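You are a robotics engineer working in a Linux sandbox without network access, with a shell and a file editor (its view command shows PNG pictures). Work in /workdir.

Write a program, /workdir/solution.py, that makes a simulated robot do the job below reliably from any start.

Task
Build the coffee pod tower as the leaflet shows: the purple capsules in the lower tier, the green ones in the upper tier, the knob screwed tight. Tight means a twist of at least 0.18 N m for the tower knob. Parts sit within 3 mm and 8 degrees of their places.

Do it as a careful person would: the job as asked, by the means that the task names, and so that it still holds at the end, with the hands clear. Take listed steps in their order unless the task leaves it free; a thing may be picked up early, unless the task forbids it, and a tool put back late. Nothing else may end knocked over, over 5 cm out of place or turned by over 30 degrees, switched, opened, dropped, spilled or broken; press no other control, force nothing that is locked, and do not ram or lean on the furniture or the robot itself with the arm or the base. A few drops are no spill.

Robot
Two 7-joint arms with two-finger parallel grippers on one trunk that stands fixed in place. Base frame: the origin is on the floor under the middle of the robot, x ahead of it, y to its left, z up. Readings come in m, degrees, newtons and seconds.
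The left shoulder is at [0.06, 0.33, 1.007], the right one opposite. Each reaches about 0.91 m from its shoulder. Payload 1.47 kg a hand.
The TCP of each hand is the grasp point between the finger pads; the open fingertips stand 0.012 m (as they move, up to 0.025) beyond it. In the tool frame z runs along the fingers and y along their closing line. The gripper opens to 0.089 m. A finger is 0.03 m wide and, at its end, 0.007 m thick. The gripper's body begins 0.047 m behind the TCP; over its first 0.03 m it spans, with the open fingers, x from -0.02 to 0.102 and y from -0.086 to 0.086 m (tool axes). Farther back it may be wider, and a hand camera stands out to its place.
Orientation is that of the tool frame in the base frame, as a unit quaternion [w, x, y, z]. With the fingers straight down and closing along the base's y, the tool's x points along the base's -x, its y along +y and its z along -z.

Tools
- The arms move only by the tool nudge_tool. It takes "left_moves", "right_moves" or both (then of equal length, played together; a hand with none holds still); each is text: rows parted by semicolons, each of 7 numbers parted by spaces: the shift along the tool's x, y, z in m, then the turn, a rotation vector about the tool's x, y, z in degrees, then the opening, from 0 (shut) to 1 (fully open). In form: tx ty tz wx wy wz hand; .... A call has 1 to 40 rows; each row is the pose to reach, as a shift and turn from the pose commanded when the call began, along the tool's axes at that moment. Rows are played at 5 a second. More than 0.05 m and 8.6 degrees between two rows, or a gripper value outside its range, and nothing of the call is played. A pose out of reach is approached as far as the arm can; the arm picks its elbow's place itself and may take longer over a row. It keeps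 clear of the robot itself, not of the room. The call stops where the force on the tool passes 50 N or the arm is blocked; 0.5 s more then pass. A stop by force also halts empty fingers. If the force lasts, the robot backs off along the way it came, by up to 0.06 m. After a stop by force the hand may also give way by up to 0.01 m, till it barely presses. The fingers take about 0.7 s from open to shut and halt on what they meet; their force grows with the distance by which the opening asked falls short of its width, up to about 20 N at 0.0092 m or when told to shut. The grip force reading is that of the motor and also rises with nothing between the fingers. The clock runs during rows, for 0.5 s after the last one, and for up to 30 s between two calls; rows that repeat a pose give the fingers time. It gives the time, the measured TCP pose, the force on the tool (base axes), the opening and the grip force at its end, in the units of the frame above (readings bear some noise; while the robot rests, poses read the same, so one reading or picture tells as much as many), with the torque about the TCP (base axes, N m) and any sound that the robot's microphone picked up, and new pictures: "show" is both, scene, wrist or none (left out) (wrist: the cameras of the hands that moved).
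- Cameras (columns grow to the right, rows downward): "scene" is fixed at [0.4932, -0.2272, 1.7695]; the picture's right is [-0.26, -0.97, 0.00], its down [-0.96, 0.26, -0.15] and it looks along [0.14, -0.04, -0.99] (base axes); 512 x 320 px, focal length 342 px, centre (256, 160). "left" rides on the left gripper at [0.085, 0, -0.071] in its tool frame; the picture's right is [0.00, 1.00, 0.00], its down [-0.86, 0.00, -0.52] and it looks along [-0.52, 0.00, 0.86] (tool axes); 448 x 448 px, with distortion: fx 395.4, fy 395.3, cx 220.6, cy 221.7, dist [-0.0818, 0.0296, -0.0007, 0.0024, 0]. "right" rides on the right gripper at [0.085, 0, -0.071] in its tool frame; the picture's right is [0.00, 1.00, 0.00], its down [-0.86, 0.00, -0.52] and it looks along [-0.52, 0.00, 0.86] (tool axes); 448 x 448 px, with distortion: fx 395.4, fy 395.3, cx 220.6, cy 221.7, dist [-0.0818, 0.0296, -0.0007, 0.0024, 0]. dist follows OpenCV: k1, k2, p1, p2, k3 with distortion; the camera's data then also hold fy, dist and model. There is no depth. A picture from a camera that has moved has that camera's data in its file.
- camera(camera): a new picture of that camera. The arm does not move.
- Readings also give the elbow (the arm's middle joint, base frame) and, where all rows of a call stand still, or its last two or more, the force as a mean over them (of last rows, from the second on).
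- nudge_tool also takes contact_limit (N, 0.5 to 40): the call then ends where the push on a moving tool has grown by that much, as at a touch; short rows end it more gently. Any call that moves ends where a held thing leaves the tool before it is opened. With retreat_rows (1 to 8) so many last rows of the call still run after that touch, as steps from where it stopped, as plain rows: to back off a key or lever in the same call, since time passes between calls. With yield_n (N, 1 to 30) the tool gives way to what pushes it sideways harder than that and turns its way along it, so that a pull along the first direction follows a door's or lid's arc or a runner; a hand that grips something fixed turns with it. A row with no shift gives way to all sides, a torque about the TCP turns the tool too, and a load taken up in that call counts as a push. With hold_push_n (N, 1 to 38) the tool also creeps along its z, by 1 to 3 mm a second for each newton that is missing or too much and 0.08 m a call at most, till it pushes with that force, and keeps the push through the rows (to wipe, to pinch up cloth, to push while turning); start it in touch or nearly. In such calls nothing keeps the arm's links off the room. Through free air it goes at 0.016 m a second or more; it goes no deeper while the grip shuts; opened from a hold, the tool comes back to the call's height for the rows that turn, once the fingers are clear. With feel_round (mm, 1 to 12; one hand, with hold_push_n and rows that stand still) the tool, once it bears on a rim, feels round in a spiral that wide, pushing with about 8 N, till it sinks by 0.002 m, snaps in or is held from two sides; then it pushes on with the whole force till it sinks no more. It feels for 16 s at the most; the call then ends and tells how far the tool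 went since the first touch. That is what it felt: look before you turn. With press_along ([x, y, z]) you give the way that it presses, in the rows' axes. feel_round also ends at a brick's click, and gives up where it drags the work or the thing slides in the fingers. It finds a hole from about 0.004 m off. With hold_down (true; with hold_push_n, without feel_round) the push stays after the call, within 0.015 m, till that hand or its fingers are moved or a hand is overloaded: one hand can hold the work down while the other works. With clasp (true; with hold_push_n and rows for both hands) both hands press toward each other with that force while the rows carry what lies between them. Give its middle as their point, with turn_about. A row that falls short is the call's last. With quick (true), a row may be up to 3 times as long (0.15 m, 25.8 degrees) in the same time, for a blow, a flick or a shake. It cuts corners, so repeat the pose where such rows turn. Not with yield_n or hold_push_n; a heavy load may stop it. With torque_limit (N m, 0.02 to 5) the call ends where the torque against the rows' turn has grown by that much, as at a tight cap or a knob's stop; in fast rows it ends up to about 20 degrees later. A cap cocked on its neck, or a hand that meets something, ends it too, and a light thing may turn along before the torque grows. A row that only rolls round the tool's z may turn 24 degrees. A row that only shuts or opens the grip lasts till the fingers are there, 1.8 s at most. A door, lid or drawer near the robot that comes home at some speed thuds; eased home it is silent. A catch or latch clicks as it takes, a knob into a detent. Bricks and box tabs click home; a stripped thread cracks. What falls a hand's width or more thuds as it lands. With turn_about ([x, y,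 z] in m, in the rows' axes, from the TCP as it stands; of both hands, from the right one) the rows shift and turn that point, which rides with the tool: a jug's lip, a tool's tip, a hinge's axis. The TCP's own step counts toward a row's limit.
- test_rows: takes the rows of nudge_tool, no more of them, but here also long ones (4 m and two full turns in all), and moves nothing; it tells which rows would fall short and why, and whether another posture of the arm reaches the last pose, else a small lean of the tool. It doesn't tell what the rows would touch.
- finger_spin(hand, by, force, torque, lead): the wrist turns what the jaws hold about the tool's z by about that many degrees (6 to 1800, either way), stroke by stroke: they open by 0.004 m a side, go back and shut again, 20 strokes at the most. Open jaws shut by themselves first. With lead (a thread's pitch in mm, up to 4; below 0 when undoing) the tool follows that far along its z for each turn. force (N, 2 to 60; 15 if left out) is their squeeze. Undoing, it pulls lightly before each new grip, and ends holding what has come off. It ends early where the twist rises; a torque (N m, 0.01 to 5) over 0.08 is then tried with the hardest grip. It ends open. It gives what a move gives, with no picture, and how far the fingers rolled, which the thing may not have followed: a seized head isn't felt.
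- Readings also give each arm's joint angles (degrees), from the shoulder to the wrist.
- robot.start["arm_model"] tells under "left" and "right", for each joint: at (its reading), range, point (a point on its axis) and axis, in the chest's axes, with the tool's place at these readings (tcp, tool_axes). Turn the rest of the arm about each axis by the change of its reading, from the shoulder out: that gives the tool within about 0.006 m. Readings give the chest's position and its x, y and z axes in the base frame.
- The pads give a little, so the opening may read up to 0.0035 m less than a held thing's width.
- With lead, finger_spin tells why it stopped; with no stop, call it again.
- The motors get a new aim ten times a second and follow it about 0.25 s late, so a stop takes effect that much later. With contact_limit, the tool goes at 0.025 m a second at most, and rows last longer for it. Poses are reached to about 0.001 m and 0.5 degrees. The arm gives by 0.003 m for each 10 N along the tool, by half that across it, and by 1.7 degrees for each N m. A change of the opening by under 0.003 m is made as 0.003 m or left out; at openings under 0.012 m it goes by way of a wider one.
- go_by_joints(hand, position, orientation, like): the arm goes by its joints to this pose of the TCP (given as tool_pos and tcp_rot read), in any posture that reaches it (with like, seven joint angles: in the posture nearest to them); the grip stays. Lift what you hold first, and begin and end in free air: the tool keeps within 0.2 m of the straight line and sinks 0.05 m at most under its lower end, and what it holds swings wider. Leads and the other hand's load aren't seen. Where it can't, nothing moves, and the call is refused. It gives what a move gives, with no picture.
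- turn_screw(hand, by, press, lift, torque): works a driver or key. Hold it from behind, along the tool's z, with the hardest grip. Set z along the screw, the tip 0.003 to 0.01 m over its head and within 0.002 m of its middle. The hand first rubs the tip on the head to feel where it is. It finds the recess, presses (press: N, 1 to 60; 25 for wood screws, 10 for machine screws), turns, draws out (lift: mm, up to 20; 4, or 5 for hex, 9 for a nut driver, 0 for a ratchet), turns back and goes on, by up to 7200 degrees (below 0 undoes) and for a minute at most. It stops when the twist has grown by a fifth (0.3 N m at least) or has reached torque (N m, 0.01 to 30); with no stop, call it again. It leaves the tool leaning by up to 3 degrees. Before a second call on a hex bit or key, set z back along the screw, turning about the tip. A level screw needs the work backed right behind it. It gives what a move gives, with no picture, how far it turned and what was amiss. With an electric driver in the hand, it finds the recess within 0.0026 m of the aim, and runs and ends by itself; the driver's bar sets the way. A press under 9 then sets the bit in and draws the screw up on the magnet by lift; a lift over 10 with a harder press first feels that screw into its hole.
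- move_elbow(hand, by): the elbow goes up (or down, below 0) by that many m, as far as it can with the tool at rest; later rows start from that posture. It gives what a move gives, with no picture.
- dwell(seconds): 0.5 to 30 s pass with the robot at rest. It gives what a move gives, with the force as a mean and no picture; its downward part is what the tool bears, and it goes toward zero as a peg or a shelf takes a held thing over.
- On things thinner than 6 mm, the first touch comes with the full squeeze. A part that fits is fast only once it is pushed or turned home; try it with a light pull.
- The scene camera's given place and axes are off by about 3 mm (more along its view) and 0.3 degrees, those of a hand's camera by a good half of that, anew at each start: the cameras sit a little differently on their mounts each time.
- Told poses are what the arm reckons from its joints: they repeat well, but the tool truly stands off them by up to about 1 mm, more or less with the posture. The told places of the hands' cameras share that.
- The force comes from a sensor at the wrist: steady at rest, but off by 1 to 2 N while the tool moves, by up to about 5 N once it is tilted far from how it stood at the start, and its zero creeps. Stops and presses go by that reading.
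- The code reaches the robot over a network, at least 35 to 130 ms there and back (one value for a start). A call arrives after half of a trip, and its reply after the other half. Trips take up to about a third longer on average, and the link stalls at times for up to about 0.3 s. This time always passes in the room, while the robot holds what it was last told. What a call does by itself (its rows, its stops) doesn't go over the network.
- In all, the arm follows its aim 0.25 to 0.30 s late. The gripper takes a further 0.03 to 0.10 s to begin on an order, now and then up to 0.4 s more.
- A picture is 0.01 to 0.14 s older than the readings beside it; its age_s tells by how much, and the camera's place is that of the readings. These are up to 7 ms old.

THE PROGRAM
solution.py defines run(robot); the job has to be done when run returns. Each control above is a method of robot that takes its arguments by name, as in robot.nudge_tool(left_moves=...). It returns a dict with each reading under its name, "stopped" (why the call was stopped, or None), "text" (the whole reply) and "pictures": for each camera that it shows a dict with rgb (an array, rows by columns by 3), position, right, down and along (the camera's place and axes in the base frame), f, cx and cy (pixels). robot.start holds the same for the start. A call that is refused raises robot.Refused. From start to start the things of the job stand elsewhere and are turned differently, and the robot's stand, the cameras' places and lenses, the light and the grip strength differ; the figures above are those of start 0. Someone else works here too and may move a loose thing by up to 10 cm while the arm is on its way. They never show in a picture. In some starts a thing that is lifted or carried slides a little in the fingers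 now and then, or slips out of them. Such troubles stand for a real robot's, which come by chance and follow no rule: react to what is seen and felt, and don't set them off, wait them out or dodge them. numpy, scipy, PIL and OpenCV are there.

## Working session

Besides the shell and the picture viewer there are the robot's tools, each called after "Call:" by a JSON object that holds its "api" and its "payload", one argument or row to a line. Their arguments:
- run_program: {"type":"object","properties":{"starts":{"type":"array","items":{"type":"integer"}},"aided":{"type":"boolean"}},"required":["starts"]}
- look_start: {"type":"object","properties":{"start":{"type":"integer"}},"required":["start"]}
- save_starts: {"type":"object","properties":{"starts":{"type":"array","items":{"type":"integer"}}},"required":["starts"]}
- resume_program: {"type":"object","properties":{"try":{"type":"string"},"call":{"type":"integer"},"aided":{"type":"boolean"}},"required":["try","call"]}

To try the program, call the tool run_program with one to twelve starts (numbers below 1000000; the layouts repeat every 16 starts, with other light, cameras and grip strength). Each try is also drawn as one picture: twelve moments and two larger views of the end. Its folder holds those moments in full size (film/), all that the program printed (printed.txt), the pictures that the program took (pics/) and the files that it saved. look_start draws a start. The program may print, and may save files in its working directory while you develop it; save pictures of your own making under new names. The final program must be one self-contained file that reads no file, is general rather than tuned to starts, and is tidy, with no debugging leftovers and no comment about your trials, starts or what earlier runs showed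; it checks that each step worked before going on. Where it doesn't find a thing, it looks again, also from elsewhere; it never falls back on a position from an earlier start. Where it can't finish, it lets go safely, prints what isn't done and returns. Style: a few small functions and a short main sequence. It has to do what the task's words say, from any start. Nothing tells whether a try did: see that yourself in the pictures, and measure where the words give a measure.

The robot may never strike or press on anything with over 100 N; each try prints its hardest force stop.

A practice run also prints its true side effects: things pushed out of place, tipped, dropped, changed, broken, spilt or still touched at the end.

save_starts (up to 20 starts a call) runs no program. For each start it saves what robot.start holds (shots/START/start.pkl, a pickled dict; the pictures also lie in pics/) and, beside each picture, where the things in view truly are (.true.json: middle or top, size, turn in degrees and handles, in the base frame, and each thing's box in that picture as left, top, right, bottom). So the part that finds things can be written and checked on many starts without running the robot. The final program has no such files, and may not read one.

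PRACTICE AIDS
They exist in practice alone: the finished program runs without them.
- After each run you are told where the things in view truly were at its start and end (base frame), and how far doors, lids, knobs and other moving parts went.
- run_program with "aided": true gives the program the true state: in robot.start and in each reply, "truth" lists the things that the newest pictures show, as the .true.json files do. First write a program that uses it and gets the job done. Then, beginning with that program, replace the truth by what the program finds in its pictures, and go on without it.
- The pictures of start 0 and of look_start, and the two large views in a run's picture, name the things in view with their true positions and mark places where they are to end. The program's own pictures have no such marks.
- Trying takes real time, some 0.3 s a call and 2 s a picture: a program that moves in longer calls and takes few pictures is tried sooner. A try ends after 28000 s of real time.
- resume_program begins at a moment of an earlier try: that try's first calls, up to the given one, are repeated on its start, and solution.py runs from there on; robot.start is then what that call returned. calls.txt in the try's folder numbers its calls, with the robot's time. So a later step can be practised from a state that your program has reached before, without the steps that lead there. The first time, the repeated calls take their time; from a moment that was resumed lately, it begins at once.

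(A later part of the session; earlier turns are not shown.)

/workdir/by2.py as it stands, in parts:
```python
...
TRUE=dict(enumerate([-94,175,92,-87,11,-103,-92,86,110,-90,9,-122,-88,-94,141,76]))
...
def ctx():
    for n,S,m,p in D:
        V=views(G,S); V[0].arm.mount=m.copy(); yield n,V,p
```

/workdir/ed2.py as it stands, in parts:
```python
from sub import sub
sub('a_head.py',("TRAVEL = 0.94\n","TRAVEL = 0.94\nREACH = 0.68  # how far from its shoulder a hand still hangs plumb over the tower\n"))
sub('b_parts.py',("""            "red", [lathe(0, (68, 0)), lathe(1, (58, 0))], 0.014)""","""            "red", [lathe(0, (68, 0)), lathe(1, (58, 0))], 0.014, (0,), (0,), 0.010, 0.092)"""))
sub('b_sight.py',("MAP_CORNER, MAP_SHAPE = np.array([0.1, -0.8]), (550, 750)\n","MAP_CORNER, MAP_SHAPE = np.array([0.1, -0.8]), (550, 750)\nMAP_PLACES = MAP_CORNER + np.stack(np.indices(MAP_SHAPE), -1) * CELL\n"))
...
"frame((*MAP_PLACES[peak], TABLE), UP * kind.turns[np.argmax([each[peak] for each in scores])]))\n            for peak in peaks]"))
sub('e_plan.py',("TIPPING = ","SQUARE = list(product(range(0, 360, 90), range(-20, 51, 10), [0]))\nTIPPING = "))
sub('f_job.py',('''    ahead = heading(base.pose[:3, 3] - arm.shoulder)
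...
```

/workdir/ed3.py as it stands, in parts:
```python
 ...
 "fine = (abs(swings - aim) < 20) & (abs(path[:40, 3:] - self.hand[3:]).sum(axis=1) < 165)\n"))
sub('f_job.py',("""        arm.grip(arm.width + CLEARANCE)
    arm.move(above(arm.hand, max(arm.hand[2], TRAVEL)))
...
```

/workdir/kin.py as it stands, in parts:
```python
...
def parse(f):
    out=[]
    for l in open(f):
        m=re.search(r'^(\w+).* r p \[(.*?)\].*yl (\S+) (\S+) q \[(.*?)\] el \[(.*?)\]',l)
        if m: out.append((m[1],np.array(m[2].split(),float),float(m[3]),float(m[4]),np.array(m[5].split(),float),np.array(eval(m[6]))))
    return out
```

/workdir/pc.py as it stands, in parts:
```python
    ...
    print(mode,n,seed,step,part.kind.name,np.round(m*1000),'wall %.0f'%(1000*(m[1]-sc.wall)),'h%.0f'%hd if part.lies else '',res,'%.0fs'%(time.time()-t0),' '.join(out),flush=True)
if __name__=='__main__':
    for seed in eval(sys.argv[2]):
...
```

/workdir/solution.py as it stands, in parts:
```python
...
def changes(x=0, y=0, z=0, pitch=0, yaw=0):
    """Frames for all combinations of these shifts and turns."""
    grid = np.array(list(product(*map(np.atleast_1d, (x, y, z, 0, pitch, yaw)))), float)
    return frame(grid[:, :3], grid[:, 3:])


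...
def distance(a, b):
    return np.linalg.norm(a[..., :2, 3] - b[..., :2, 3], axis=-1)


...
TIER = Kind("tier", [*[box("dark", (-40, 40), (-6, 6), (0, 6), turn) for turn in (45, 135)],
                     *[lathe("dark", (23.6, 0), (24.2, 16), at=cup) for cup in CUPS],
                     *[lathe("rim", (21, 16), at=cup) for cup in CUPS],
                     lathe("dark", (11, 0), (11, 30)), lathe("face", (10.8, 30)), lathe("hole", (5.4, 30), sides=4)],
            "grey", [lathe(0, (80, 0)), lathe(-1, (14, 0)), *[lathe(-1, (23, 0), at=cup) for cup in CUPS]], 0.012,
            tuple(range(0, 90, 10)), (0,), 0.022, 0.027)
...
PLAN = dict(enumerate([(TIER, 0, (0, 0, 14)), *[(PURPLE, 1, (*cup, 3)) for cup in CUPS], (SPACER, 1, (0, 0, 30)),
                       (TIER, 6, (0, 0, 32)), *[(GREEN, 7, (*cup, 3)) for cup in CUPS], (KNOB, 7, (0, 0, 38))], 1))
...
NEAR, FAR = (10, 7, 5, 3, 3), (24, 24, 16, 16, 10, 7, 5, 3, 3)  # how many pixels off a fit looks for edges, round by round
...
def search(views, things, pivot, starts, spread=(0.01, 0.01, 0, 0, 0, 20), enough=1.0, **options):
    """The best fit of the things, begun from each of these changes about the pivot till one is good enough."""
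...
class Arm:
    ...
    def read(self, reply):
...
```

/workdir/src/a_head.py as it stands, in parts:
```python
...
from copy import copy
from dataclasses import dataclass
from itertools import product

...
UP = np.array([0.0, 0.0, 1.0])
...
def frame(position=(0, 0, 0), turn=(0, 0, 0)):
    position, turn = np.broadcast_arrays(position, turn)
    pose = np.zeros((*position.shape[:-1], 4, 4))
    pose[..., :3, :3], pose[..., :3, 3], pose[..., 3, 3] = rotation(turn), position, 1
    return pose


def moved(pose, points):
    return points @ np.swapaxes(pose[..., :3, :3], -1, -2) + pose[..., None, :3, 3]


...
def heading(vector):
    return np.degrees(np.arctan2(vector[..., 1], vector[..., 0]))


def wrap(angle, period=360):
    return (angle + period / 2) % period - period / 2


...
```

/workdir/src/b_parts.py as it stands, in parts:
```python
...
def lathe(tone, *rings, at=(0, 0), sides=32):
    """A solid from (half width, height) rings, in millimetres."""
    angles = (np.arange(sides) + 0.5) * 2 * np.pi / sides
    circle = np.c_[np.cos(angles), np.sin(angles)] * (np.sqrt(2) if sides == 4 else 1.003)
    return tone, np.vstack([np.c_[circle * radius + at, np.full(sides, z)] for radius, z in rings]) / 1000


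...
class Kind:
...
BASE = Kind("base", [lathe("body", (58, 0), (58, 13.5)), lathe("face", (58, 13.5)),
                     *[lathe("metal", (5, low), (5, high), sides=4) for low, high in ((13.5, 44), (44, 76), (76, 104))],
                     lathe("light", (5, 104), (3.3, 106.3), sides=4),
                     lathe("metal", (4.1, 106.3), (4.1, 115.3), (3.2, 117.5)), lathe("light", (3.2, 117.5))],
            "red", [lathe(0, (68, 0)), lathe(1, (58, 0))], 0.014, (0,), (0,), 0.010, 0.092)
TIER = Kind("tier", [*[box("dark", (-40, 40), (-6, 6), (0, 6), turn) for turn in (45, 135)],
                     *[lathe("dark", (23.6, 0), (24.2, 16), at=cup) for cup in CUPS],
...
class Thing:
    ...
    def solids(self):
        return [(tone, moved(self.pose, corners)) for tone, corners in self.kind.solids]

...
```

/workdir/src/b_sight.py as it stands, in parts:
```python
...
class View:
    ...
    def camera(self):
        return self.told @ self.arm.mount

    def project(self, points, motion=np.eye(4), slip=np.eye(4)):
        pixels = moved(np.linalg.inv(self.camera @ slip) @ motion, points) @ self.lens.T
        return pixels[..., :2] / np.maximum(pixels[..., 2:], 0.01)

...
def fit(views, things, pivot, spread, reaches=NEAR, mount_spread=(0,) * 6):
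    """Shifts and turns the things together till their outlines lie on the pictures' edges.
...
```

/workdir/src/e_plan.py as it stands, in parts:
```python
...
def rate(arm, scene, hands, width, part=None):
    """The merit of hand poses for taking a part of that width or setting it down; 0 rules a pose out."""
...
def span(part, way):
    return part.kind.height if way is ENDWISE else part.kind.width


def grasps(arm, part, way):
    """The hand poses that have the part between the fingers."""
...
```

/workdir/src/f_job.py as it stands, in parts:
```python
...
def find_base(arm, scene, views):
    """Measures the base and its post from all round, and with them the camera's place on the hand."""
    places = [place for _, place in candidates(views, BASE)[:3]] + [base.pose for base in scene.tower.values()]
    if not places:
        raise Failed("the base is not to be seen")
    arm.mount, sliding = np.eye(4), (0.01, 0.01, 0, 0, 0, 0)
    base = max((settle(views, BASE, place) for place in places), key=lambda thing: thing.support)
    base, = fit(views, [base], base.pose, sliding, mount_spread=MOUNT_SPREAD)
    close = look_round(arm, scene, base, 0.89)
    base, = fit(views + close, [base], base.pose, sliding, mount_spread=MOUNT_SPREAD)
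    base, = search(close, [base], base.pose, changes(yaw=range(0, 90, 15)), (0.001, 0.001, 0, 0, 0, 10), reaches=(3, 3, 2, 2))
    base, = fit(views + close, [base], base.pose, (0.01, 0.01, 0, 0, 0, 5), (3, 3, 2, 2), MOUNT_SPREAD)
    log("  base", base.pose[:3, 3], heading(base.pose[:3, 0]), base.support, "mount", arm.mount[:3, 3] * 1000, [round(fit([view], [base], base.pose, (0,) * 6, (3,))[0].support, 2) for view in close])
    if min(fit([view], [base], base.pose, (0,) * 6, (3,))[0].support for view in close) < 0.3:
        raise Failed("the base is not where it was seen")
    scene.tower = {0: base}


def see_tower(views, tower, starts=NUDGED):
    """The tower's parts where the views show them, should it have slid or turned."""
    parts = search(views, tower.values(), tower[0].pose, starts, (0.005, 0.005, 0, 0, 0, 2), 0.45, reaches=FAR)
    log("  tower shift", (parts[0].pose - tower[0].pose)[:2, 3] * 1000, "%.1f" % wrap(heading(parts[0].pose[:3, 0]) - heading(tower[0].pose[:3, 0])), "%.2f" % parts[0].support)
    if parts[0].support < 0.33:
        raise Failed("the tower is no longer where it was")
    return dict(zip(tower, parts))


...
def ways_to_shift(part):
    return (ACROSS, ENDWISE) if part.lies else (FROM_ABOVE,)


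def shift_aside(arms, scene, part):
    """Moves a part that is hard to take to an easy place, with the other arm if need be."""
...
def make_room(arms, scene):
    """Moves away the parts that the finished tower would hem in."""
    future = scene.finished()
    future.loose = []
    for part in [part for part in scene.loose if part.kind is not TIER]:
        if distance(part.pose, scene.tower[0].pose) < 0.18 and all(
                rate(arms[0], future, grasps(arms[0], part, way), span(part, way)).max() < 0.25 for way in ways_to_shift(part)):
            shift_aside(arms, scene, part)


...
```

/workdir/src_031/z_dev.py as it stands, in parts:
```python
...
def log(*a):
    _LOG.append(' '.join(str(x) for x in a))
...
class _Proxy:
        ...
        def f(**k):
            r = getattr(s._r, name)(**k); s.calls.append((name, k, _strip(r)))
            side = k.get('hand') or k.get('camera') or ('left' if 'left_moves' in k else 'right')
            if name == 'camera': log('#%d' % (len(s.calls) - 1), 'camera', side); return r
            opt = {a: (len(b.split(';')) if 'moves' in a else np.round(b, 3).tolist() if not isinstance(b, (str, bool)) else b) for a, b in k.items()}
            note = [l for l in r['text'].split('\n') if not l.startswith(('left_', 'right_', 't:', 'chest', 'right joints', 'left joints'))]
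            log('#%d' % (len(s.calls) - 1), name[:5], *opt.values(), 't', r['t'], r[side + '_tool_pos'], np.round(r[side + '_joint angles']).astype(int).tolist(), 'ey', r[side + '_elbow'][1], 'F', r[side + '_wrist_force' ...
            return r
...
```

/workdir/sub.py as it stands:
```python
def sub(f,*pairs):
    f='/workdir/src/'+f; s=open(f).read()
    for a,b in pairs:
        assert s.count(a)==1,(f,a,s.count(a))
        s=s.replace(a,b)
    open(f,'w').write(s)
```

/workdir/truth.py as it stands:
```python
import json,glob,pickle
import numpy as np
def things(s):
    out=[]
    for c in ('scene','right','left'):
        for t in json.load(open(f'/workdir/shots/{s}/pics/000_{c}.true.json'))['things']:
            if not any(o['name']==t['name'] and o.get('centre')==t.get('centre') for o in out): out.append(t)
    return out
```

View /workdir/v/post.png

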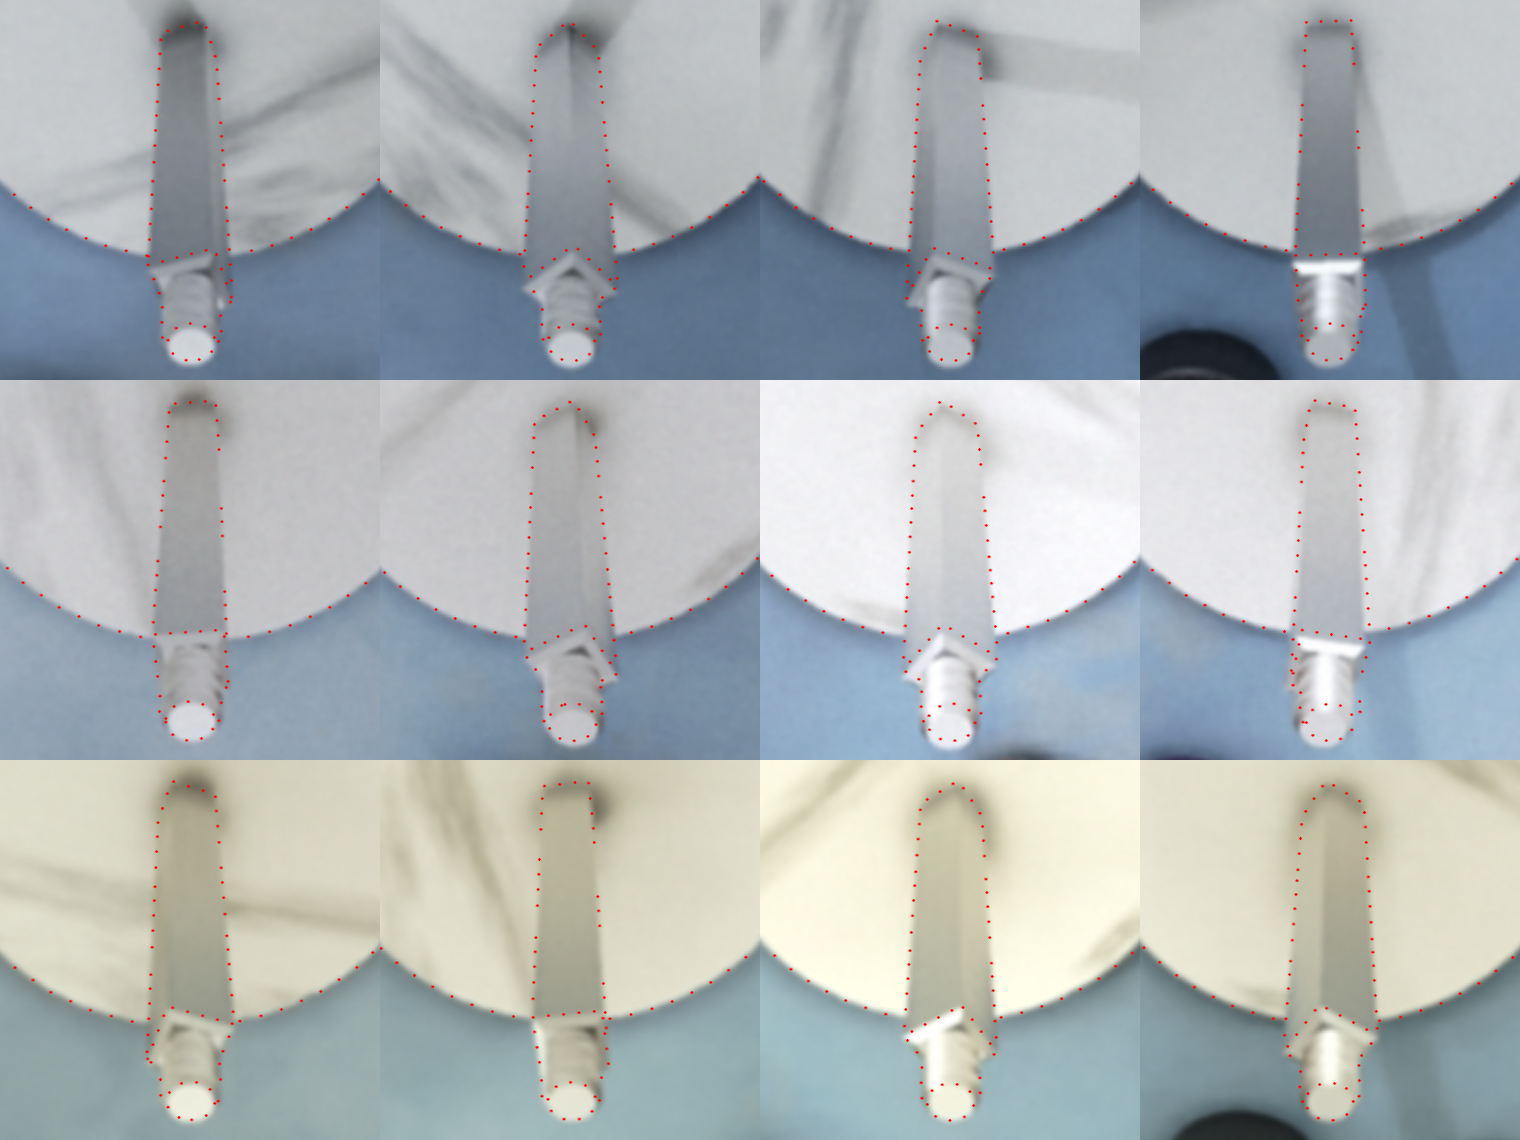

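```bash
cd /workdir && cat > by4.py <<'EOF'
from by2 import *
import copy,dataclasses
CT=list(ctx()); lathe=g.lathe
def model(w=5,top=104,ch=(3.3,106.3),stud=117.5,disc=True,with_stud=True,tone='metal'):
    s=[lathe("body", (58, 0), (58, 13.5)), lathe("face", (58, 13.5))] if disc else []
    s+=[lathe(tone,(w,lo),(w,hi),sides=4) for lo,hi in ((13.5,44),(44,76),(76,top))]+[lathe("light",(w,top),ch,sides=4)]
    if with_stud: s+=[lathe("metal",(4.1,ch[1]),(4.1,stud-2.2),(3.2,stud)),lathe("light",(3.2,stud))]
    return dataclasses.replace(g.BASE,solids=s)
def test(name,f):
    E=[]
    for (n,V,p),d in zip(CT,D):
        V[0].arm.mount=d[2].copy(); E.append(g.wrap(f(V,p)-TRUE[n%16],90))
    E=np.array(E); print('%-28s mean %.2f sd %.2f max %.1f'%(name,E.mean(),E.std(),abs(E).max()),np.round(E,1).tolist() if VERB else '',flush=True)
VERB=False
def joint(kind,close=False,spread=(0.01,0.01,0,0,0,5),ms=g.MOUNT_SPREAD,reaches=(3,3,2,2)):
    return lambda V,p: g.heading(g.fit(V[6:] if close else V,[g.Thing(kind,p)],p,spread,reaches,ms)[0].pose[:3,0])
if __name__=='__main__':
    Z=(0,)*6
    test('again',joint(model()))
    test('close, no mount',joint(model(),True,(0.001,0.001,0,0,0,10),Z))
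    test('close, mount',joint(model(),True,(0.001,0.001,0,0,0,10)))
    test('close, z free',joint(model(),True,(0.001,0.001,0.002,0,0,10),Z))
    test('post only',joint(model(disc=False),True,(0.001,0.001,0.002,1,1,10),Z))
    for w in (4.8,4.9,5.1): test('close w %.1f'%w,joint(model(w=w),True,(0.001,0.001,0.002,0,0,10),Z))
    for t in (103.5,104.5,105): test('close top %.1f'%t,joint(model(top=t),True,(0.001,0.001,0.002,0,0,10),Z))
    test('stud 118.5',joint(model(stud=118.5),True,(0.001,0.001,0.002,0,0,10),Z))
EOF
OMP_NUM_THREADS=1 python3 by4.py
```

```text
again                        mean 0.34 sd 0.75 max 1.8 
close, no mount              mean 0.30 sd 0.72 max 1.7 
close, mount                 mean 0.23 sd 0.69 max 1.6 
close, z free                mean 0.31 sd 0.74 max 1.8 
post only                    mean 0.30 sd 0.61 max 1.5 
close w 4.8                  mean 0.36 sd 1.30 max 3.1 
close w 4.9                  mean 0.31 sd 0.99 max 2.4 
close w 5.1                  mean 0.36 sd 0.87 max 2.3 
close top 103.5              mean 0.28 sd 0.76 max 1.8 
close top 104.5              mean 0.29 sd 0.71 max 1.7 
close top 105.0              mean 0.28 sd 0.68 max 1.8 
stud 118.5                   mean 0.27 sd 0.77 max 1.8 
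```

```bash
cd /workdir && cat > by5.py <<'EOF'
from by4 import *
import by4
Z=(0,)*6
for k in (8,16):
    test('all, %d rounds of 2'%k,joint(model(),reaches=(2,)*k))
    test('close mount, %d rounds of 2'%k,joint(model(),True,(0.001,0.001,0,0,0,10),reaches=(2,)*k))
    test('close mount, %d rounds of 3'%k,joint(model(),True,(0.001,0.001,0,0,0,10),reaches=(3,)*k))
def ridge(V,p,turns=np.arange(-4,4.01,0.25),zs=np.linspace(0.025,0.10,60),mode=0,d=1.0):
    score=np.zeros(len(turns))
    for v in V[6:]:
        corners=np.array([(x,y,z) for x in(-.005,.005) for y in(-.005,.005) for z in zs]).reshape(4,-1,3)
        near=np.linalg.norm(g.moved(p,corners[:,0])-v.camera[:3,3],axis=1).argmin()
        loc=g.moved(np.linalg.inv(p),v.camera[None,:3,3])[0]; a=np.degrees(np.arctan2(loc[1],loc[0]))%90
        if not 14<a<76: continue
        px=v.project(g.moved(p@g.frame(turn=turns[:,None]*g.UP),corners[near])).astype(np.float32)
        f=lambda s: cv2.remap(v.rgb,px+np.float32([s,0]),None,cv2.INTER_CUBIC)
        gr=(f(d)-f(-d)).sum(-1)
        s=np.abs(cv2.blur(gr,(15,1))).mean(1) if mode==0 else np.abs(gr.mean(1))
        score+=s
    return g.heading(p[:3,0])+turns[score.argmax()]
def both(V,p):
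    p=g.fit(V[6:],[g.Thing(model(),p)],p,(0.001,0.001,0,0,0,10),(2,)*8,g.MOUNT_SPREAD)[0].pose
    return ridge(V,p)
by4.VERB=True
test('ridge',ridge); test('ridge1',lambda V,p:ridge(V,p,mode=1)); test('refit+ridge',both)
EOF
OMP_NUM_THREADS=1 python3 by5.py
```

```text
all, 8 rounds of 2           mean 0.33 sd 0.74 max 1.8 
close mount, 8 rounds of 2   mean 0.18 sd 0.68 max 1.7 
close mount, 8 rounds of 3   mean 0.21 sd 0.61 max 1.5 
all, 16 rounds of 2          mean 0.32 sd 0.74 max 1.8 
close mount, 16 rounds of 2  mean 0.19 sd 0.67 max 1.7 
close mount, 16 rounds of 3  mean 0.22 sd 0.60 max 1.6 
ridge                        mean -0.04 sd 0.66 max 1.3 [1.3, -0.7, -0.1, -1.2, -0.5, -1.1, -0.7, -0.2, -0.3, -0.5, 0.5, -0.6, 0.6, 0.3, -0.1, 0.6, -0.6, 0.1, 0.7, -0.1, -0.1, 1.0, 0.5, 0.5, -0.9, -0.7, -0.4, 1.0, 0.6]
ridge1                       mean -0.24 sd 1.13 max 3.1 [1.6, -0.7, -3.1, -3.0, -0.8, -1.1, -2.0, 0.6, -0.3, -0.5, 0.5, -0.6, 0.6, 0.6, -0.9, 0.8, -0.6, 0.1, 1.0, 0.9, 0.4, 1.0, -1.0, 0.7, -0.7, -0.7, -1.2, 1.0, 0.3]
refit+ridge                  mean 0.03 sd 0.60 max 1.1 [0.7, -0.5, -0.2, -1.0, -0.3, -0.7, -0.8, -0.3, -0.0, -0.6, 0.6, -0.6, 0.6, 1.0, -0.1, 0.7, -0.6, 0.0, 0.7, 0.4, 0.0, 1.1, 0.5, 0.5, -0.8, -0.7, -0.1, 0.6, 0.6]
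```

```bash
cd /workdir && cat > by6.py <<'EOF'
from by4 import *
Z=(0,)*6
for r in (3,4,5):
    test('all mount, 8x%d'%r,joint(model(),reaches=(r,)*8))
    test('close, 8x%d'%r,joint(model(),True,(0.001,0.001,0,0,0,10),Z,reaches=(r,)*8))
    test('close mount, 8x%d'%r,joint(model(),True,(0.001,0.001,0,0,0,10),reaches=(r,)*8))
    test('post free, 8x%d'%r,joint(model(disc=False),True,(0.001,0.001,0.002,1,1,10),Z,reaches=(r,)*8))
EOF
OMP_NUM_THREADS=1 python3 by6.py
```

```text
all mount, 8x3               mean 0.37 sd 0.70 max 1.8 
close, 8x3                   mean 0.36 sd 0.65 max 1.7 
close mount, 8x3             mean 0.21 sd 0.61 max 1.5 
post free, 8x3               mean 0.32 sd 0.55 max 1.3 
all mount, 8x4               mean 0.43 sd 0.67 max 1.7 
close, 8x4                   mean 0.48 sd 0.66 max 1.9 
close mount, 8x4             mean 0.30 sd 0.60 max 1.4 
post free, 8x4               mean 0.36 sd 0.54 max 1.3 
all mount, 8x5               mean 0.47 sd 0.67 max 1.6 
close, 8x5                   mean 0.59 sd 0.68 max 1.8 
close mount, 8x5             mean 0.36 sd 0.59 max 1.4 
post free, 8x5               mean 0.43 sd 0.55 max 1.3 
```

```bash
cd /workdir && cat > cv.py <<'EOF'
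import glob,re,numpy as np
np.set_printoptions(precision=2,suppress=True,linewidth=200)
num=lambda s:[float(x) for x in re.findall(r'-?\d+\.?\d*(?:e-?\d+)?',s)]
R=[];RV=[]
for d in sorted(glob.glob('runs/03[123]_*')):
    kind=None
    for l in open(d+'/log.txt'):
        if l.startswith('STEP'): kind=l[5:8]; gaps=[]
        if l.startswith('  place'): pl=num(l); gaps=[]
        if l.startswith('  in hand'): ih=num(l)
        if l.startswith('  gap'): gaps.append(num(l)[0])
        if l.startswith('  seated') and kind in('pur','gre'):
            v=num(l); a=np.radians(pl[3]); R.append((v[0]*np.cos(a)+v[1]*np.sin(a),-v[0]*np.sin(a)+v[1]*np.cos(a),pl[4],ih[0],ih[1],ih[2],ih[4],len(gaps),gaps[0]*1000,kind=='gre',v[0],v[1]))
        if l.startswith('  review') and 8<=num(l)[0]<=11: RV.append(num(l)[1:3])
R=np.array(R); RV=np.array(RV); print(len(R),'along cam/ closing mean',R[:,:2].mean(0),'sd',R[:,:2].std(0),'xy mean',R[:,10:].mean(0))
r=np.hypot(R[:,0],R[:,1]); print('pct',np.percentile(r,[50,75,90,97,100])); print('review',RV.mean(0),RV.std(0),np.percentile(np.hypot(*RV.T),[50,75,90,97,100]))
for lean in (-20,-10,0,10,20,30,40):
    m=abs(R[:,2]-lean)<5
    if m.any(): print(lean,m.sum(),R[m,:2].mean(0),R[m,:2].std(0))
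print(np.corrcoef(R.T)[:2]); print(R[np.argsort(-r)[:14]])
EOF
python3 cv.py
```

```text
192 along cam/ closing mean [-0.06 -0.02] sd [0.51 0.25] xy mean [0.03 0.05]
pct [0.33 0.58 0.94 1.41 2.09]
review [0.08 0.04] [0.67 0.57] [0.68 1.03 1.45 1.79 2.1 ]
-20 25 [ 0.07 -0.03] [0.66 0.15]
-10 27 [-0.13  0.02] [0.48 0.21]
0 96 [-0.02 -0.03] [0.48 0.28]
10 26 [-0.18 -0.04] [0.34 0.23]
20 16 [-0.25  0.02] [0.64 0.2 ]
40 2 [ 0.32 -0.14] [0.   0.08]
[[ 1.    0.   -0.09  0.32  0.07 -0.1  -0.18   nan -0.23  0.02  0.63  0.17]
 [ 0.    1.   -0.01 -0.1  -0.05 -0.01 -0.06   nan -0.07  0.13 -0.19  0.22]]
[[ -2.09   0.02 -19.74  -2.4    0.1   -1.14  -0.26   1.     3.54   0.    -1.81   1.05]
 [ -1.57  -0.71  -0.51  -1.    -1.02   1.26   0.51   1.     0.25   1.    -0.12  -1.72]
 [  1.59  -0.39 -19.87   0.69  -0.43   0.4   -0.13   1.    -0.82   1.     0.99   1.3 ]
 [ -1.34  -0.75  -0.24  -0.3   -0.16   0.51   0.24   1.     0.61   0.     0.08   1.53]
 [ -1.45   0.23  -0.13   0.12  -0.82   0.9    0.13   1.    -0.     1.    -1.08   0.98]
 [ -1.44   0.16  19.49  -0.03  -0.46   1.13   0.51   1.     0.08   1.    -1.24  -0.75]
 [ -1.23  -0.66   9.43  -0.33   0.21   1.41   0.57   1.     1.38   0.    -0.03  -1.39]
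 [  1.18  -0.33 -20.17   1.38   0.17   0.38   0.17   1.     0.08   1.     0.5    1.12]
 [ -1.13  -0.47  19.41  -0.44  -0.13   0.35   0.59   1.    -0.41   1.     0.21   1.21]
 [ -1.16  -0.11 -10.35  -0.74  -0.39   0.58   0.35   1.     0.59   1.    -0.13   1.16]
 [ -1.08  -0.35  19.48  -0.12   0.87   0.06   0.52   1.    -0.09   1.    -0.64  -0.94]
 [ -1.13   0.02  19.4   -0.19   0.07   0.7    0.6    1.     0.64   1.    -0.99   0.54]
 [  1.02  -0.41  -0.1    0.64   0.47  -0.3    0.1    1.     0.51   0.     1.1   -0.02]
 [  1.07  -0.09  -9.62   0.58   0.55  -5.01  -0.38   1.     0.07   1.     0.97   0.45]]
numpy/lib/_function_base_impl.py:3065: RuntimeWarning: invalid value encountered in divide
  c /= stddev[:, None]
numpy/lib/_function_base_impl.py:3066: RuntimeWarning: invalid value encountered in divide
  c /= stddev[None, :]
```

```bash
cd /workdir && cat > ed4.py <<'EOF'
from sub import sub
sub('a_head.py',("from dataclasses import dataclass\n","from dataclasses import dataclass, replace\n"))
sub('b_parts.py',("TIER = Kind(","POST = replace(BASE, solids=BASE.solids[2:])\nTIER = Kind("))
sub('f_job.py',("""    scene.tower = {0: base}
""","""    post, = fit(close, [Thing(POST, base.pose)], base.pose, (0.001, 0.001, 0.002, 1, 1, 10), (3,) * 8)
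    log("  post", heading(post.pose[:3, 0]))
    scene.tower = {0: Thing(BASE, frame(base.pose[:3, 3], heading(post.pose[:3, 0]) * UP))}
"""),
("""    parts = search(views, tower.values(), tower[0].pose, starts, (0.005, 0.005, 0, 0, 0, 2), 0.45, reaches=FAR)
""","""    spread = (0.005, 0.005, 0, 0, 0, 2 if len(tower) > 1 else 0)
    parts = search(views, tower.values(), tower[0].pose, starts, spread, 0.45, reaches=FAR)
"""))
EOF
python3 ed4.py && ./build.sh final && wc -l solution.py && awk 'length>125' solution.py | cut -c1-170; python3 -m pyflakes solution.py 2>&1 | head; sed -n '/^# -* looking/,/^# -* handling/p' solution.py | head -75
```

```text
1180 solution.py
        return np.concatenate([place, hand[..., 2:3], hand[..., 3:4].clip(ahead - 140, ahead + 140), hand[..., 4:].clip(-15, 15)], -1)
    effort = abs(leans) / 150 + abs(hands[:, 3] - arm.hand[3]) / 1500 + abs(shifts) * 20 + part.lies * abs(wrap(turns, 90)) / 80
    base, = search(close, [base], base.pose, changes(yaw=range(0, 90, 15)), (0.001, 0.001, 0, 0, 0, 10), reaches=(3, 3, 2, 2))
                rate(arms[0], future, grasps(arms[0], part, way), span(part, way)).max() < 0.25 for way in ways_to_shift(part)):
        print("Not done:", *(f"placing part {number} ({PLAN[number][0].name})," for number in scene.missing), "tightening the knob.")
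python3.13: No module named pyflakes
# ---------------------------------------------------------------- looking

VIEWPOINTS = np.array([(0.42, -0.25, 1.1, -70, 40), (0.58, -0.25, 1.1, -40, 45), (0.62, -0.15, 1.1, 0, 40),
                       (0.58, 0.02, 1.1, 20, 35), (0.42, 0.02, 1.1, 30, 31), (0.42, -0.18, 1.1, 0, 31)])
ELSEWHERE = np.array([(0, 0, 0, 0, 0), (-0.02, 0.02, 0.03, -10, 4), (-0.02, 0, 0.04, 8, 2)])
MOUNT_SPREAD = (0.002, 0.002, 0.002, 0.2, 0.2, 0.2)
NUDGED = changes((0, -0.016, 0.016), (0, -0.016, 0.016), yaw=(0, 18, -18, 36, -36))
PUSHED = np.r_[NUDGED, changes(np.arange(-6, 7) * 0.017, np.arange(-6, 7) * 0.017)]


def look_from(arm, scene, hands):
    arm.opening = FULL_OPENING
    travel(arm, scene, above(hands[0], max(hands[0, 2], TRAVEL)))
    views = []
    for hand in hands:
        arm.move(hand)
        views.append(View(arm))
    return views


def look_round(arm, scene, base, z):
    away = base.pose[:2, 3] - arm.shoulder[:2]
    place = arm.shoulder[:2] + unit(away) * min(np.linalg.norm(away), REACH)
    return look_from(arm, scene, np.array([(*place, z, heading(away) + turn, 0) for turn in (-100, -35, 30, 95)]))


def find_base(arm, scene, views):
    """Measures the base and its post from all round, and with them the camera's place on the hand."""
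    places = [place for _, place in candidates(views, BASE)[:3]] + [base.pose for base in scene.tower.values()]
    if not places:
        raise Failed("the base is not to be seen")
    arm.mount, sliding = np.eye(4), (0.01, 0.01, 0, 0, 0, 0)
    base = max((settle(views, BASE, place) for place in places), key=lambda thing: thing.support)
    base, = fit(views, [base], base.pose, sliding, mount_spread=MOUNT_SPREAD)
    close = look_round(arm, scene, base, 0.89)
    base, = fit(views + close, [base], base.pose, sliding, mount_spread=MOUNT_SPREAD)
    base, = search(close, [base], base.pose, changes(yaw=range(0, 90, 15)), (0.001, 0.001, 0, 0, 0, 10), reaches=(3, 3, 2, 2))
    base, = fit(views + close, [base], base.pose, (0.01, 0.01, 0, 0, 0, 5), (3, 3, 2, 2), MOUNT_SPREAD)
    if min(fit([view], [base], base.pose, (0,) * 6, (3,))[0].support for view in close) < 0.3:
        raise Failed("the base is not where it was seen")
    post, = fit(close, [Thing(POST, base.pose)], base.pose, (0.001, 0.001, 0.002, 1, 1, 10), (3,) * 8)
    scene.tower = {0: Thing(BASE, frame(base.pose[:3, 3], heading(post.pose[:3, 0]) * UP))}


def see_tower(views, tower, starts=NUDGED):
    """The tower's parts where the views show them, should it have slid or turned."""
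    spread = (0.005, 0.005, 0, 0, 0, 2 if len(tower) > 1 else 0)
    parts = search(views, tower.values(), tower[0].pose, starts, spread, 0.45, reaches=FAR)
    if parts[0].support < 0.33:
        raise Failed("the tower is no longer where it was")
    return dict(zip(tower, parts))


def review(arm, scene):
    """Looks whether the parts on the top tier, and the next part, sit in their places; one stuck above counts as loose."""
    views = look_round(arm, scene, scene.tower[0], TRAVEL + 0.02)
    scene.tower, scene.loose = see_tower(views, scene.tower, PUSHED), []
    top = UPPER_TIER if UPPER_TIER in scene.tower else 1
    for number in [number for number in scene.tower if number > top] + scene.missing[:1]:
        kind, seat = PLAN[number][0], scene.seats(number)[0]
        starts = changes(z=np.r_[0, -0.007, -0.004, np.arange(0.006, 0.87 - seat[2, 3], 0.007)])
        part, = search(views, [Thing(kind, seat)], seat, starts, (0.003, 0.003, 0.003, 0, 0, 3), 0.65)
        scene.tower.pop(number, None)
        if part.support > 0.55 and distance(part.pose, seat) < 0.004 and part.pose[2, 3] < seat[2, 3] + 0.004:
            scene.tower[number] = Thing(kind, part.pose if kind is KNOB else seat)
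        elif part.support > 0.55:
            scene.loose.append(part)


def look_around(arm, scene, attempt):
    views = look_from(arm, scene, VIEWPOINTS + ELSEWHERE[attempt % len(ELSEWHERE)])
    if len(scene.tower) < 2:
        scene.wall = find_wall(views)
        find_base(arm, scene, views)
    if attempt:
```

```bash
cd /workdir && sed -i 's/look_around/survey/g' src/*.py && cat > ed5.py <<'EOF'
from sub import sub
sub('e_plan.py',("""        return np.concatenate([place, hand[..., 2:3], hand[..., 3:4].clip(ahead - 140, ahead + 140), hand[..., 4:].clip(-15, 15)], -1)
""","""        yaw, lean = hand[..., 3:4].clip(ahead - 140, ahead + 140), hand[..., 4:].clip(-15, 15)
        return np.concatenate([place, hand[..., 2:3], yaw, lean], -1)
"""),
("""    effort = abs(leans) / 150 + abs(hands[:, 3] - arm.hand[3]) / 1500 + abs(shifts) * 20 + part.lies * abs(wrap(turns, 90)) / 80
""","""    effort = abs(leans) / 150 + abs(hands[:, 3] - arm.hand[3]) / 1500
    effort += abs(shifts) * 20 + part.lies * abs(wrap(turns, 90)) / 80
"""))
sub('f_job.py',("""    base, = search(close, [base], base.pose, changes(yaw=range(0, 90, 15)), (0.001, 0.001, 0, 0, 0, 10), reaches=(3, 3, 2, 2))
""","""    turns = changes(yaw=range(0, 90, 15))
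    base, = search(close, [base], base.pose, turns, (0.001, 0.001, 0, 0, 0, 10), reaches=(3, 3, 2, 2))
"""),
("""    for part in [part for part in scene.loose if part.kind is not TIER]:
        if distance(part.pose, scene.tower[0].pose) < 0.18 and all(
                rate(arms[0], future, grasps(arms[0], part, way), span(part, way)).max() < 0.25 for way in ways_to_shift(part)):
            shift_aside(arms, scene, part)
""","""    for part in [part for part in scene.loose if part.kind is not TIER]:
        merits = (rate(arms[0], future, grasps(arms[0], part, way), span(part, way)).max() for way in ways_to_shift(part))
        if distance(part.pose, scene.tower[0].pose) < 0.18 and max(merits) < 0.25:
            shift_aside(arms, scene, part)
"""),
("""        print("Not done:", *(f"placing part {number} ({PLAN[number][0].name})," for number in scene.missing), "tightening the knob.")
""","""        undone = [f"placing part {number} ({PLAN[number][0].name})" for number in scene.missing] + ["tightening the knob"]
        print(f"Not done: {', '.join(undone)}.")
"""),
('''def survey(arm, scene, attempt):
''','''def survey(arm, scene, attempt):
    """Looks over the whole table, from other places at each attempt."""
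'''))
EOF
python3 ed5.py && ./build.sh final && grep -n '#' solution.py | grep -v '^[0-9]*:# ---' | cut -c1-170; python3 - <<'EOF'
import ast,re,collections
s=open('/workdir/solution.py').read(); t=ast.parse(s)
names=collections.Counter(re.findall(r'[A-Za-z_]\w*',s))
d=[n.name for n in ast.walk(t) if isinstance(n,(ast.FunctionDef,ast.ClassDef))]+[x.id for n in t.body if isinstance(n,ast.Assign) for g in n.targets for x in ast.walk(g) if isinstance(x,ast.Name)]
print('unused',[n for n in d if names[n]<2]); print('open/log', re.findall(r'\b(open|log|truth|pickle)\(',s))
print(sorted(((n.end_lineno-n.lineno+1,n.name) for n in ast.walk(t) if isinstance(n,ast.FunctionDef)),reverse=True)[:6])
EOF
export OMP_NUM_THREADS=1; (timeout 300 python3 offline.py normal 0 1 2 3 > v/a.txt 2>&1 &); timeout 300 python3 offline.py head 5 6 9 | cut -c1-200; cut -c1-200 v/a.txt
```

```text
18:REACH = 0.68  # how far from its shoulder a hand still hangs plumb over the tower
127:# The colour step from outside a solid to inside it; a step of zero stands for any change.
153:    colour: str           # the layer of a picture in which it stands out ...
154:    pattern: list         # ... as these flat solids, each with its value
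155:    level: float          # ... at this height over the table
156:    turns: tuple = (0,)   # turns of the pattern to try
157:    guesses: tuple = (0,)  # further turns from which to fit the outline
158:    width: float = 0.0    # between the fingers
159:    hold: float = 0.0     # where on its axis they hold it
160:    lying: tuple = ()     # on its side: the height of its origin and the rise of its axis
161:    heart: float = 0.0    # where on its axis its colour is centred
202:# By its number in the order of building: each part, the part that it rests on (the base is 0), and where on that (mm).
212:    support: float = 0.0  # the share of its outline that the pictures bear out
236:NEAR, FAR = (10, 7, 5, 3, 3), (24, 24, 16, 16, 10, 7, 5, 3, 3)  # how many pixels off a fit looks for edges, round by round
422:        self.mount = np.eye(4)  # the correction of the camera's told place
423:        self.held = None        # the part in the fingers, with its pose in the tool's frame
424:        self.grasp = None       # the hand pose in which it was taken
581:        self.wall = -0.45  # a cautious guess till the wall has been seen
583:        self.tower = {}  # the base and the parts that are in their places, by their numbers
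659:# Ways to take a part, as lists of the hand's turn from the part's heading, its lean and its shift along the tool's x.
unused ['run']
open/log ['log']
[(32, 'fit'), (25, 'outline'), (24, 'pick'), (21, 'candidates'), (19, 'predict'), (18, 'add_part')]
5 58s 349 calls 2092 rows; qmin [-156.  -62.   32.   62.  -28.   11. -157.] qmax [-14. -17. 140. 152. 161. 112. 148.] elbow 0.196 W 0.128 left 56 
    | tie g(-82,40) p(-130,40) | pur g(-160,30) p(-86,30) g(5,-30) p(-119,51) g(-138,0) p(-160,-0) | pur g(23,-20) p(5,-20) g(-175,-30) p(-139,51) g(-48,0) p(-65,0) | pur g(-112,40) p(-105,40) g(1,-30
6 34s 205 calls 1146 rows; qmin [-156.  -65.   32.   47.  -27.   30. -137.] qmax [-14. -17. 145. 139. 127.  94. 164.] elbow 0.194 W 0.130 left 54 
    | tie g(18,30) p(77,30) | pur g(-24,0) p(60,0) g(59,-30) p(29,51) g(28,0) p(103,-0) | pur g(72,0) p(-38,0) g(55,45) p(62,-36) g(43,0) p(49,-0) | pur g(83,-30) p(59,51) g(-52,10) p(-40,10) | pur g(
9 51s 323 calls 1910 rows; qmin [-145.  -69.   32.   40.  -29.   29. -131.] qmax [-14. -17. 139. 146. 125. 131. 156.] elbow 0.199 W 0.135 left 54 
    | tie g(-64,40) p(-94,40) | pur g(-110,0) p(-159,0) g(-158,-30) p(31,51) g(30,0) p(44,0) | pur g(-44,30) p(73,30) g(71,-30) p(50,51) g(-51,0) p(-48,0) | pur g(99,-30) p(50,51) g(39,0) p(50,0) | pu
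0 28s 293 calls 1642 rows; qmin [-160.  -68.   30.   56.  -27.   28. -139.] qmax [ -4. -17. 151. 141. 101.  95. 147.] elbow 0.272 W 0.143 left 54 
    | tie g(24,40) p(32,40) | pur g(21,10) p(9,10) | pur g(26,0) p(-42,0) | pur g(107,-10) p(55,-10) | pur g(30,-10) p(125,-10) | spa g(107,0) p(72,0) | tie g(-49,40) p(-59,40) | gre g(-72,20) p(-92,2
1 25s 283 calls 1573 rows; qmin [-146.  -72.   26.   57.  -26.   32. -147.] qmax [ -7. -16. 144. 147. 116. 102. 151.] elbow 0.233 W 0.130 left 56 
    | tie g(39,40) p(19,40) | pur g(33,0) p(16,-0) | pur g(-28,0) p(-45,0) | pur g(-2,0) p(52,0) | pur g(87,-20) p(123,-20) | spa g(90,0) p(109,-0) | tie g(129,-20) p(109,-20) | gre g(62,-10) p(56,-10
2 29s 301 calls 1628 rows; qmin [-152.  -84.   30.   72.  -25.   32. -151.] qmax [-14. -16. 132. 144. 116. 113. 142.] elbow 0.234 W 0.145 left 54 
    | tie g(26,40) p(59,40) | pur g(64,-10) p(93,-10) | pur g(42,0) p(72,0) | pur g(44,-20) p(-17,-20) | pur g(-41,0) p(25,-0) | spa g(31,0) p(49,0) | tie g(41,0) p(-1,-0) | gre g(-2,0) p(5,-0) | gre 
3 28s 287 calls 1625 rows; qmin [-152.  -68.   29.   51.  -26.   31. -131.] qmax [ -4. -17. 152. 147. 130.  96. 142.] elbow 0.169 W 0.136 left 78 
    | tie g(31,40) p(51,40) | pur g(25,10) p(28,10) | pur g(-19,0) p(-43,0) | pur g(-38,-10) p(-116,-10) | pur g(-147,10) p(-56,10) | spa g(84,-20) p(80,-20) | tie g(103,-10) p(91,-10) | gre g(41,20) 
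```

```bash
cd /workdir && export OMP_NUM_THREADS=1; (timeout 400 python3 offline.py head 6 6 6 > v/a.txt 2>&1 &); timeout 400 python3 offline.py head 6 6 6 | rev | cut -c1-220 | rev | grep -v qmin; sleep 20; rev v/a.txt | cut -c1-220 | rev | grep -v qmin
```

```text
bash: rev: command not found
bash: rev: command not found
Traceback (most recent call last):
  File "/workdir/offline.py", line 36, in <module>
    for run in sys.argv[2:]: dry(run,sys.argv[1])
                             ~~~^^^^^^^^^^^^^^^^^
  File "/workdir/offline.py", line 35, in dry
    print(run,'%.0fs'%(time.time()-t0),len(F.calls),'calls',sum(c[1] for c in F.calls if c[0]=='nudge'),'rows; qmin',Q.min(0).round(),'qmax',Q.max(0).round(),'elbow %.3f W %.3f'%(L[:,3,1].min()-sc.wall,L[:,4,1].min()-sc.wall),'left',len(F.hist['left']),'\n   ',' '.join(out),flush=True)
    ~~~~~^^^^^^^^^^^^^^^^^^^^^^^^^^^^^^^^^^^^^^^^^^^^^^^^^^^^^^^^^^^^^^^^^^^^^^^^^^^^^^^^^^^^^^^^^^^^^^^^^^^^^^^^^^^^^^^^^^^^^^^^^^^^^^^^^^^^^^^^^^^^^^^^^^^^^^^^^^^^^^^^^^^^^^^^^^^^^^^^^^^^^^^^^^^^^^^^^^^^^^^^^^^^^^^^^^^^^^^^^^^^^^^^^^^^^^^^^^^^^^^^^^^^^^^^^^^^^^^^^^^^^^^^^^^^^^^^^^^^^
BrokenPipeError: [Errno 32] Broken pipe
Exception ignored on flushing sys.stdout:
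BrokenPipeError: [Errno 32] Broken pipe
bash: rev: command not found
bash: rev: command not found
```

```bash
cd /workdir && sleep 100; grep -v qmin v/a.txt | awk '{print substr($0,length($0)-200)}'
```

```text
36) g(-142,0) p(-131,-0) | pur g(-30,0) p(-131,0) g(-131,-30) p(-118,51) g(-87,10) p(-40,10) | pur g(-145,0) p(-107,0) g(72,-30) p(46,51) g(15,10) p(35,10) | spa FAILED neither hand can take the spacer
 p(62,-36) g(43,0) p(49,-0) | pur g(39,0) p(21,0) g(-159,-30) p(-118,51) g(-87,10) p(-40,10) | pur g(-103,0) p(-85,-0) g(94,-30) p(46,51) g(15,10) p(35,10) | spa FAILED neither hand can take the spacer
3,0) | pur g(117,-10) p(46,-10) g(47,45) p(62,-36) g(43,0) p(49,-0) | pur g(81,-30) p(59,51) g(-52,10) p(-40,10) | pur g(97,45) p(81,-36) g(32,10) p(35,10) | spa FAILED neither hand can take the spacer
```

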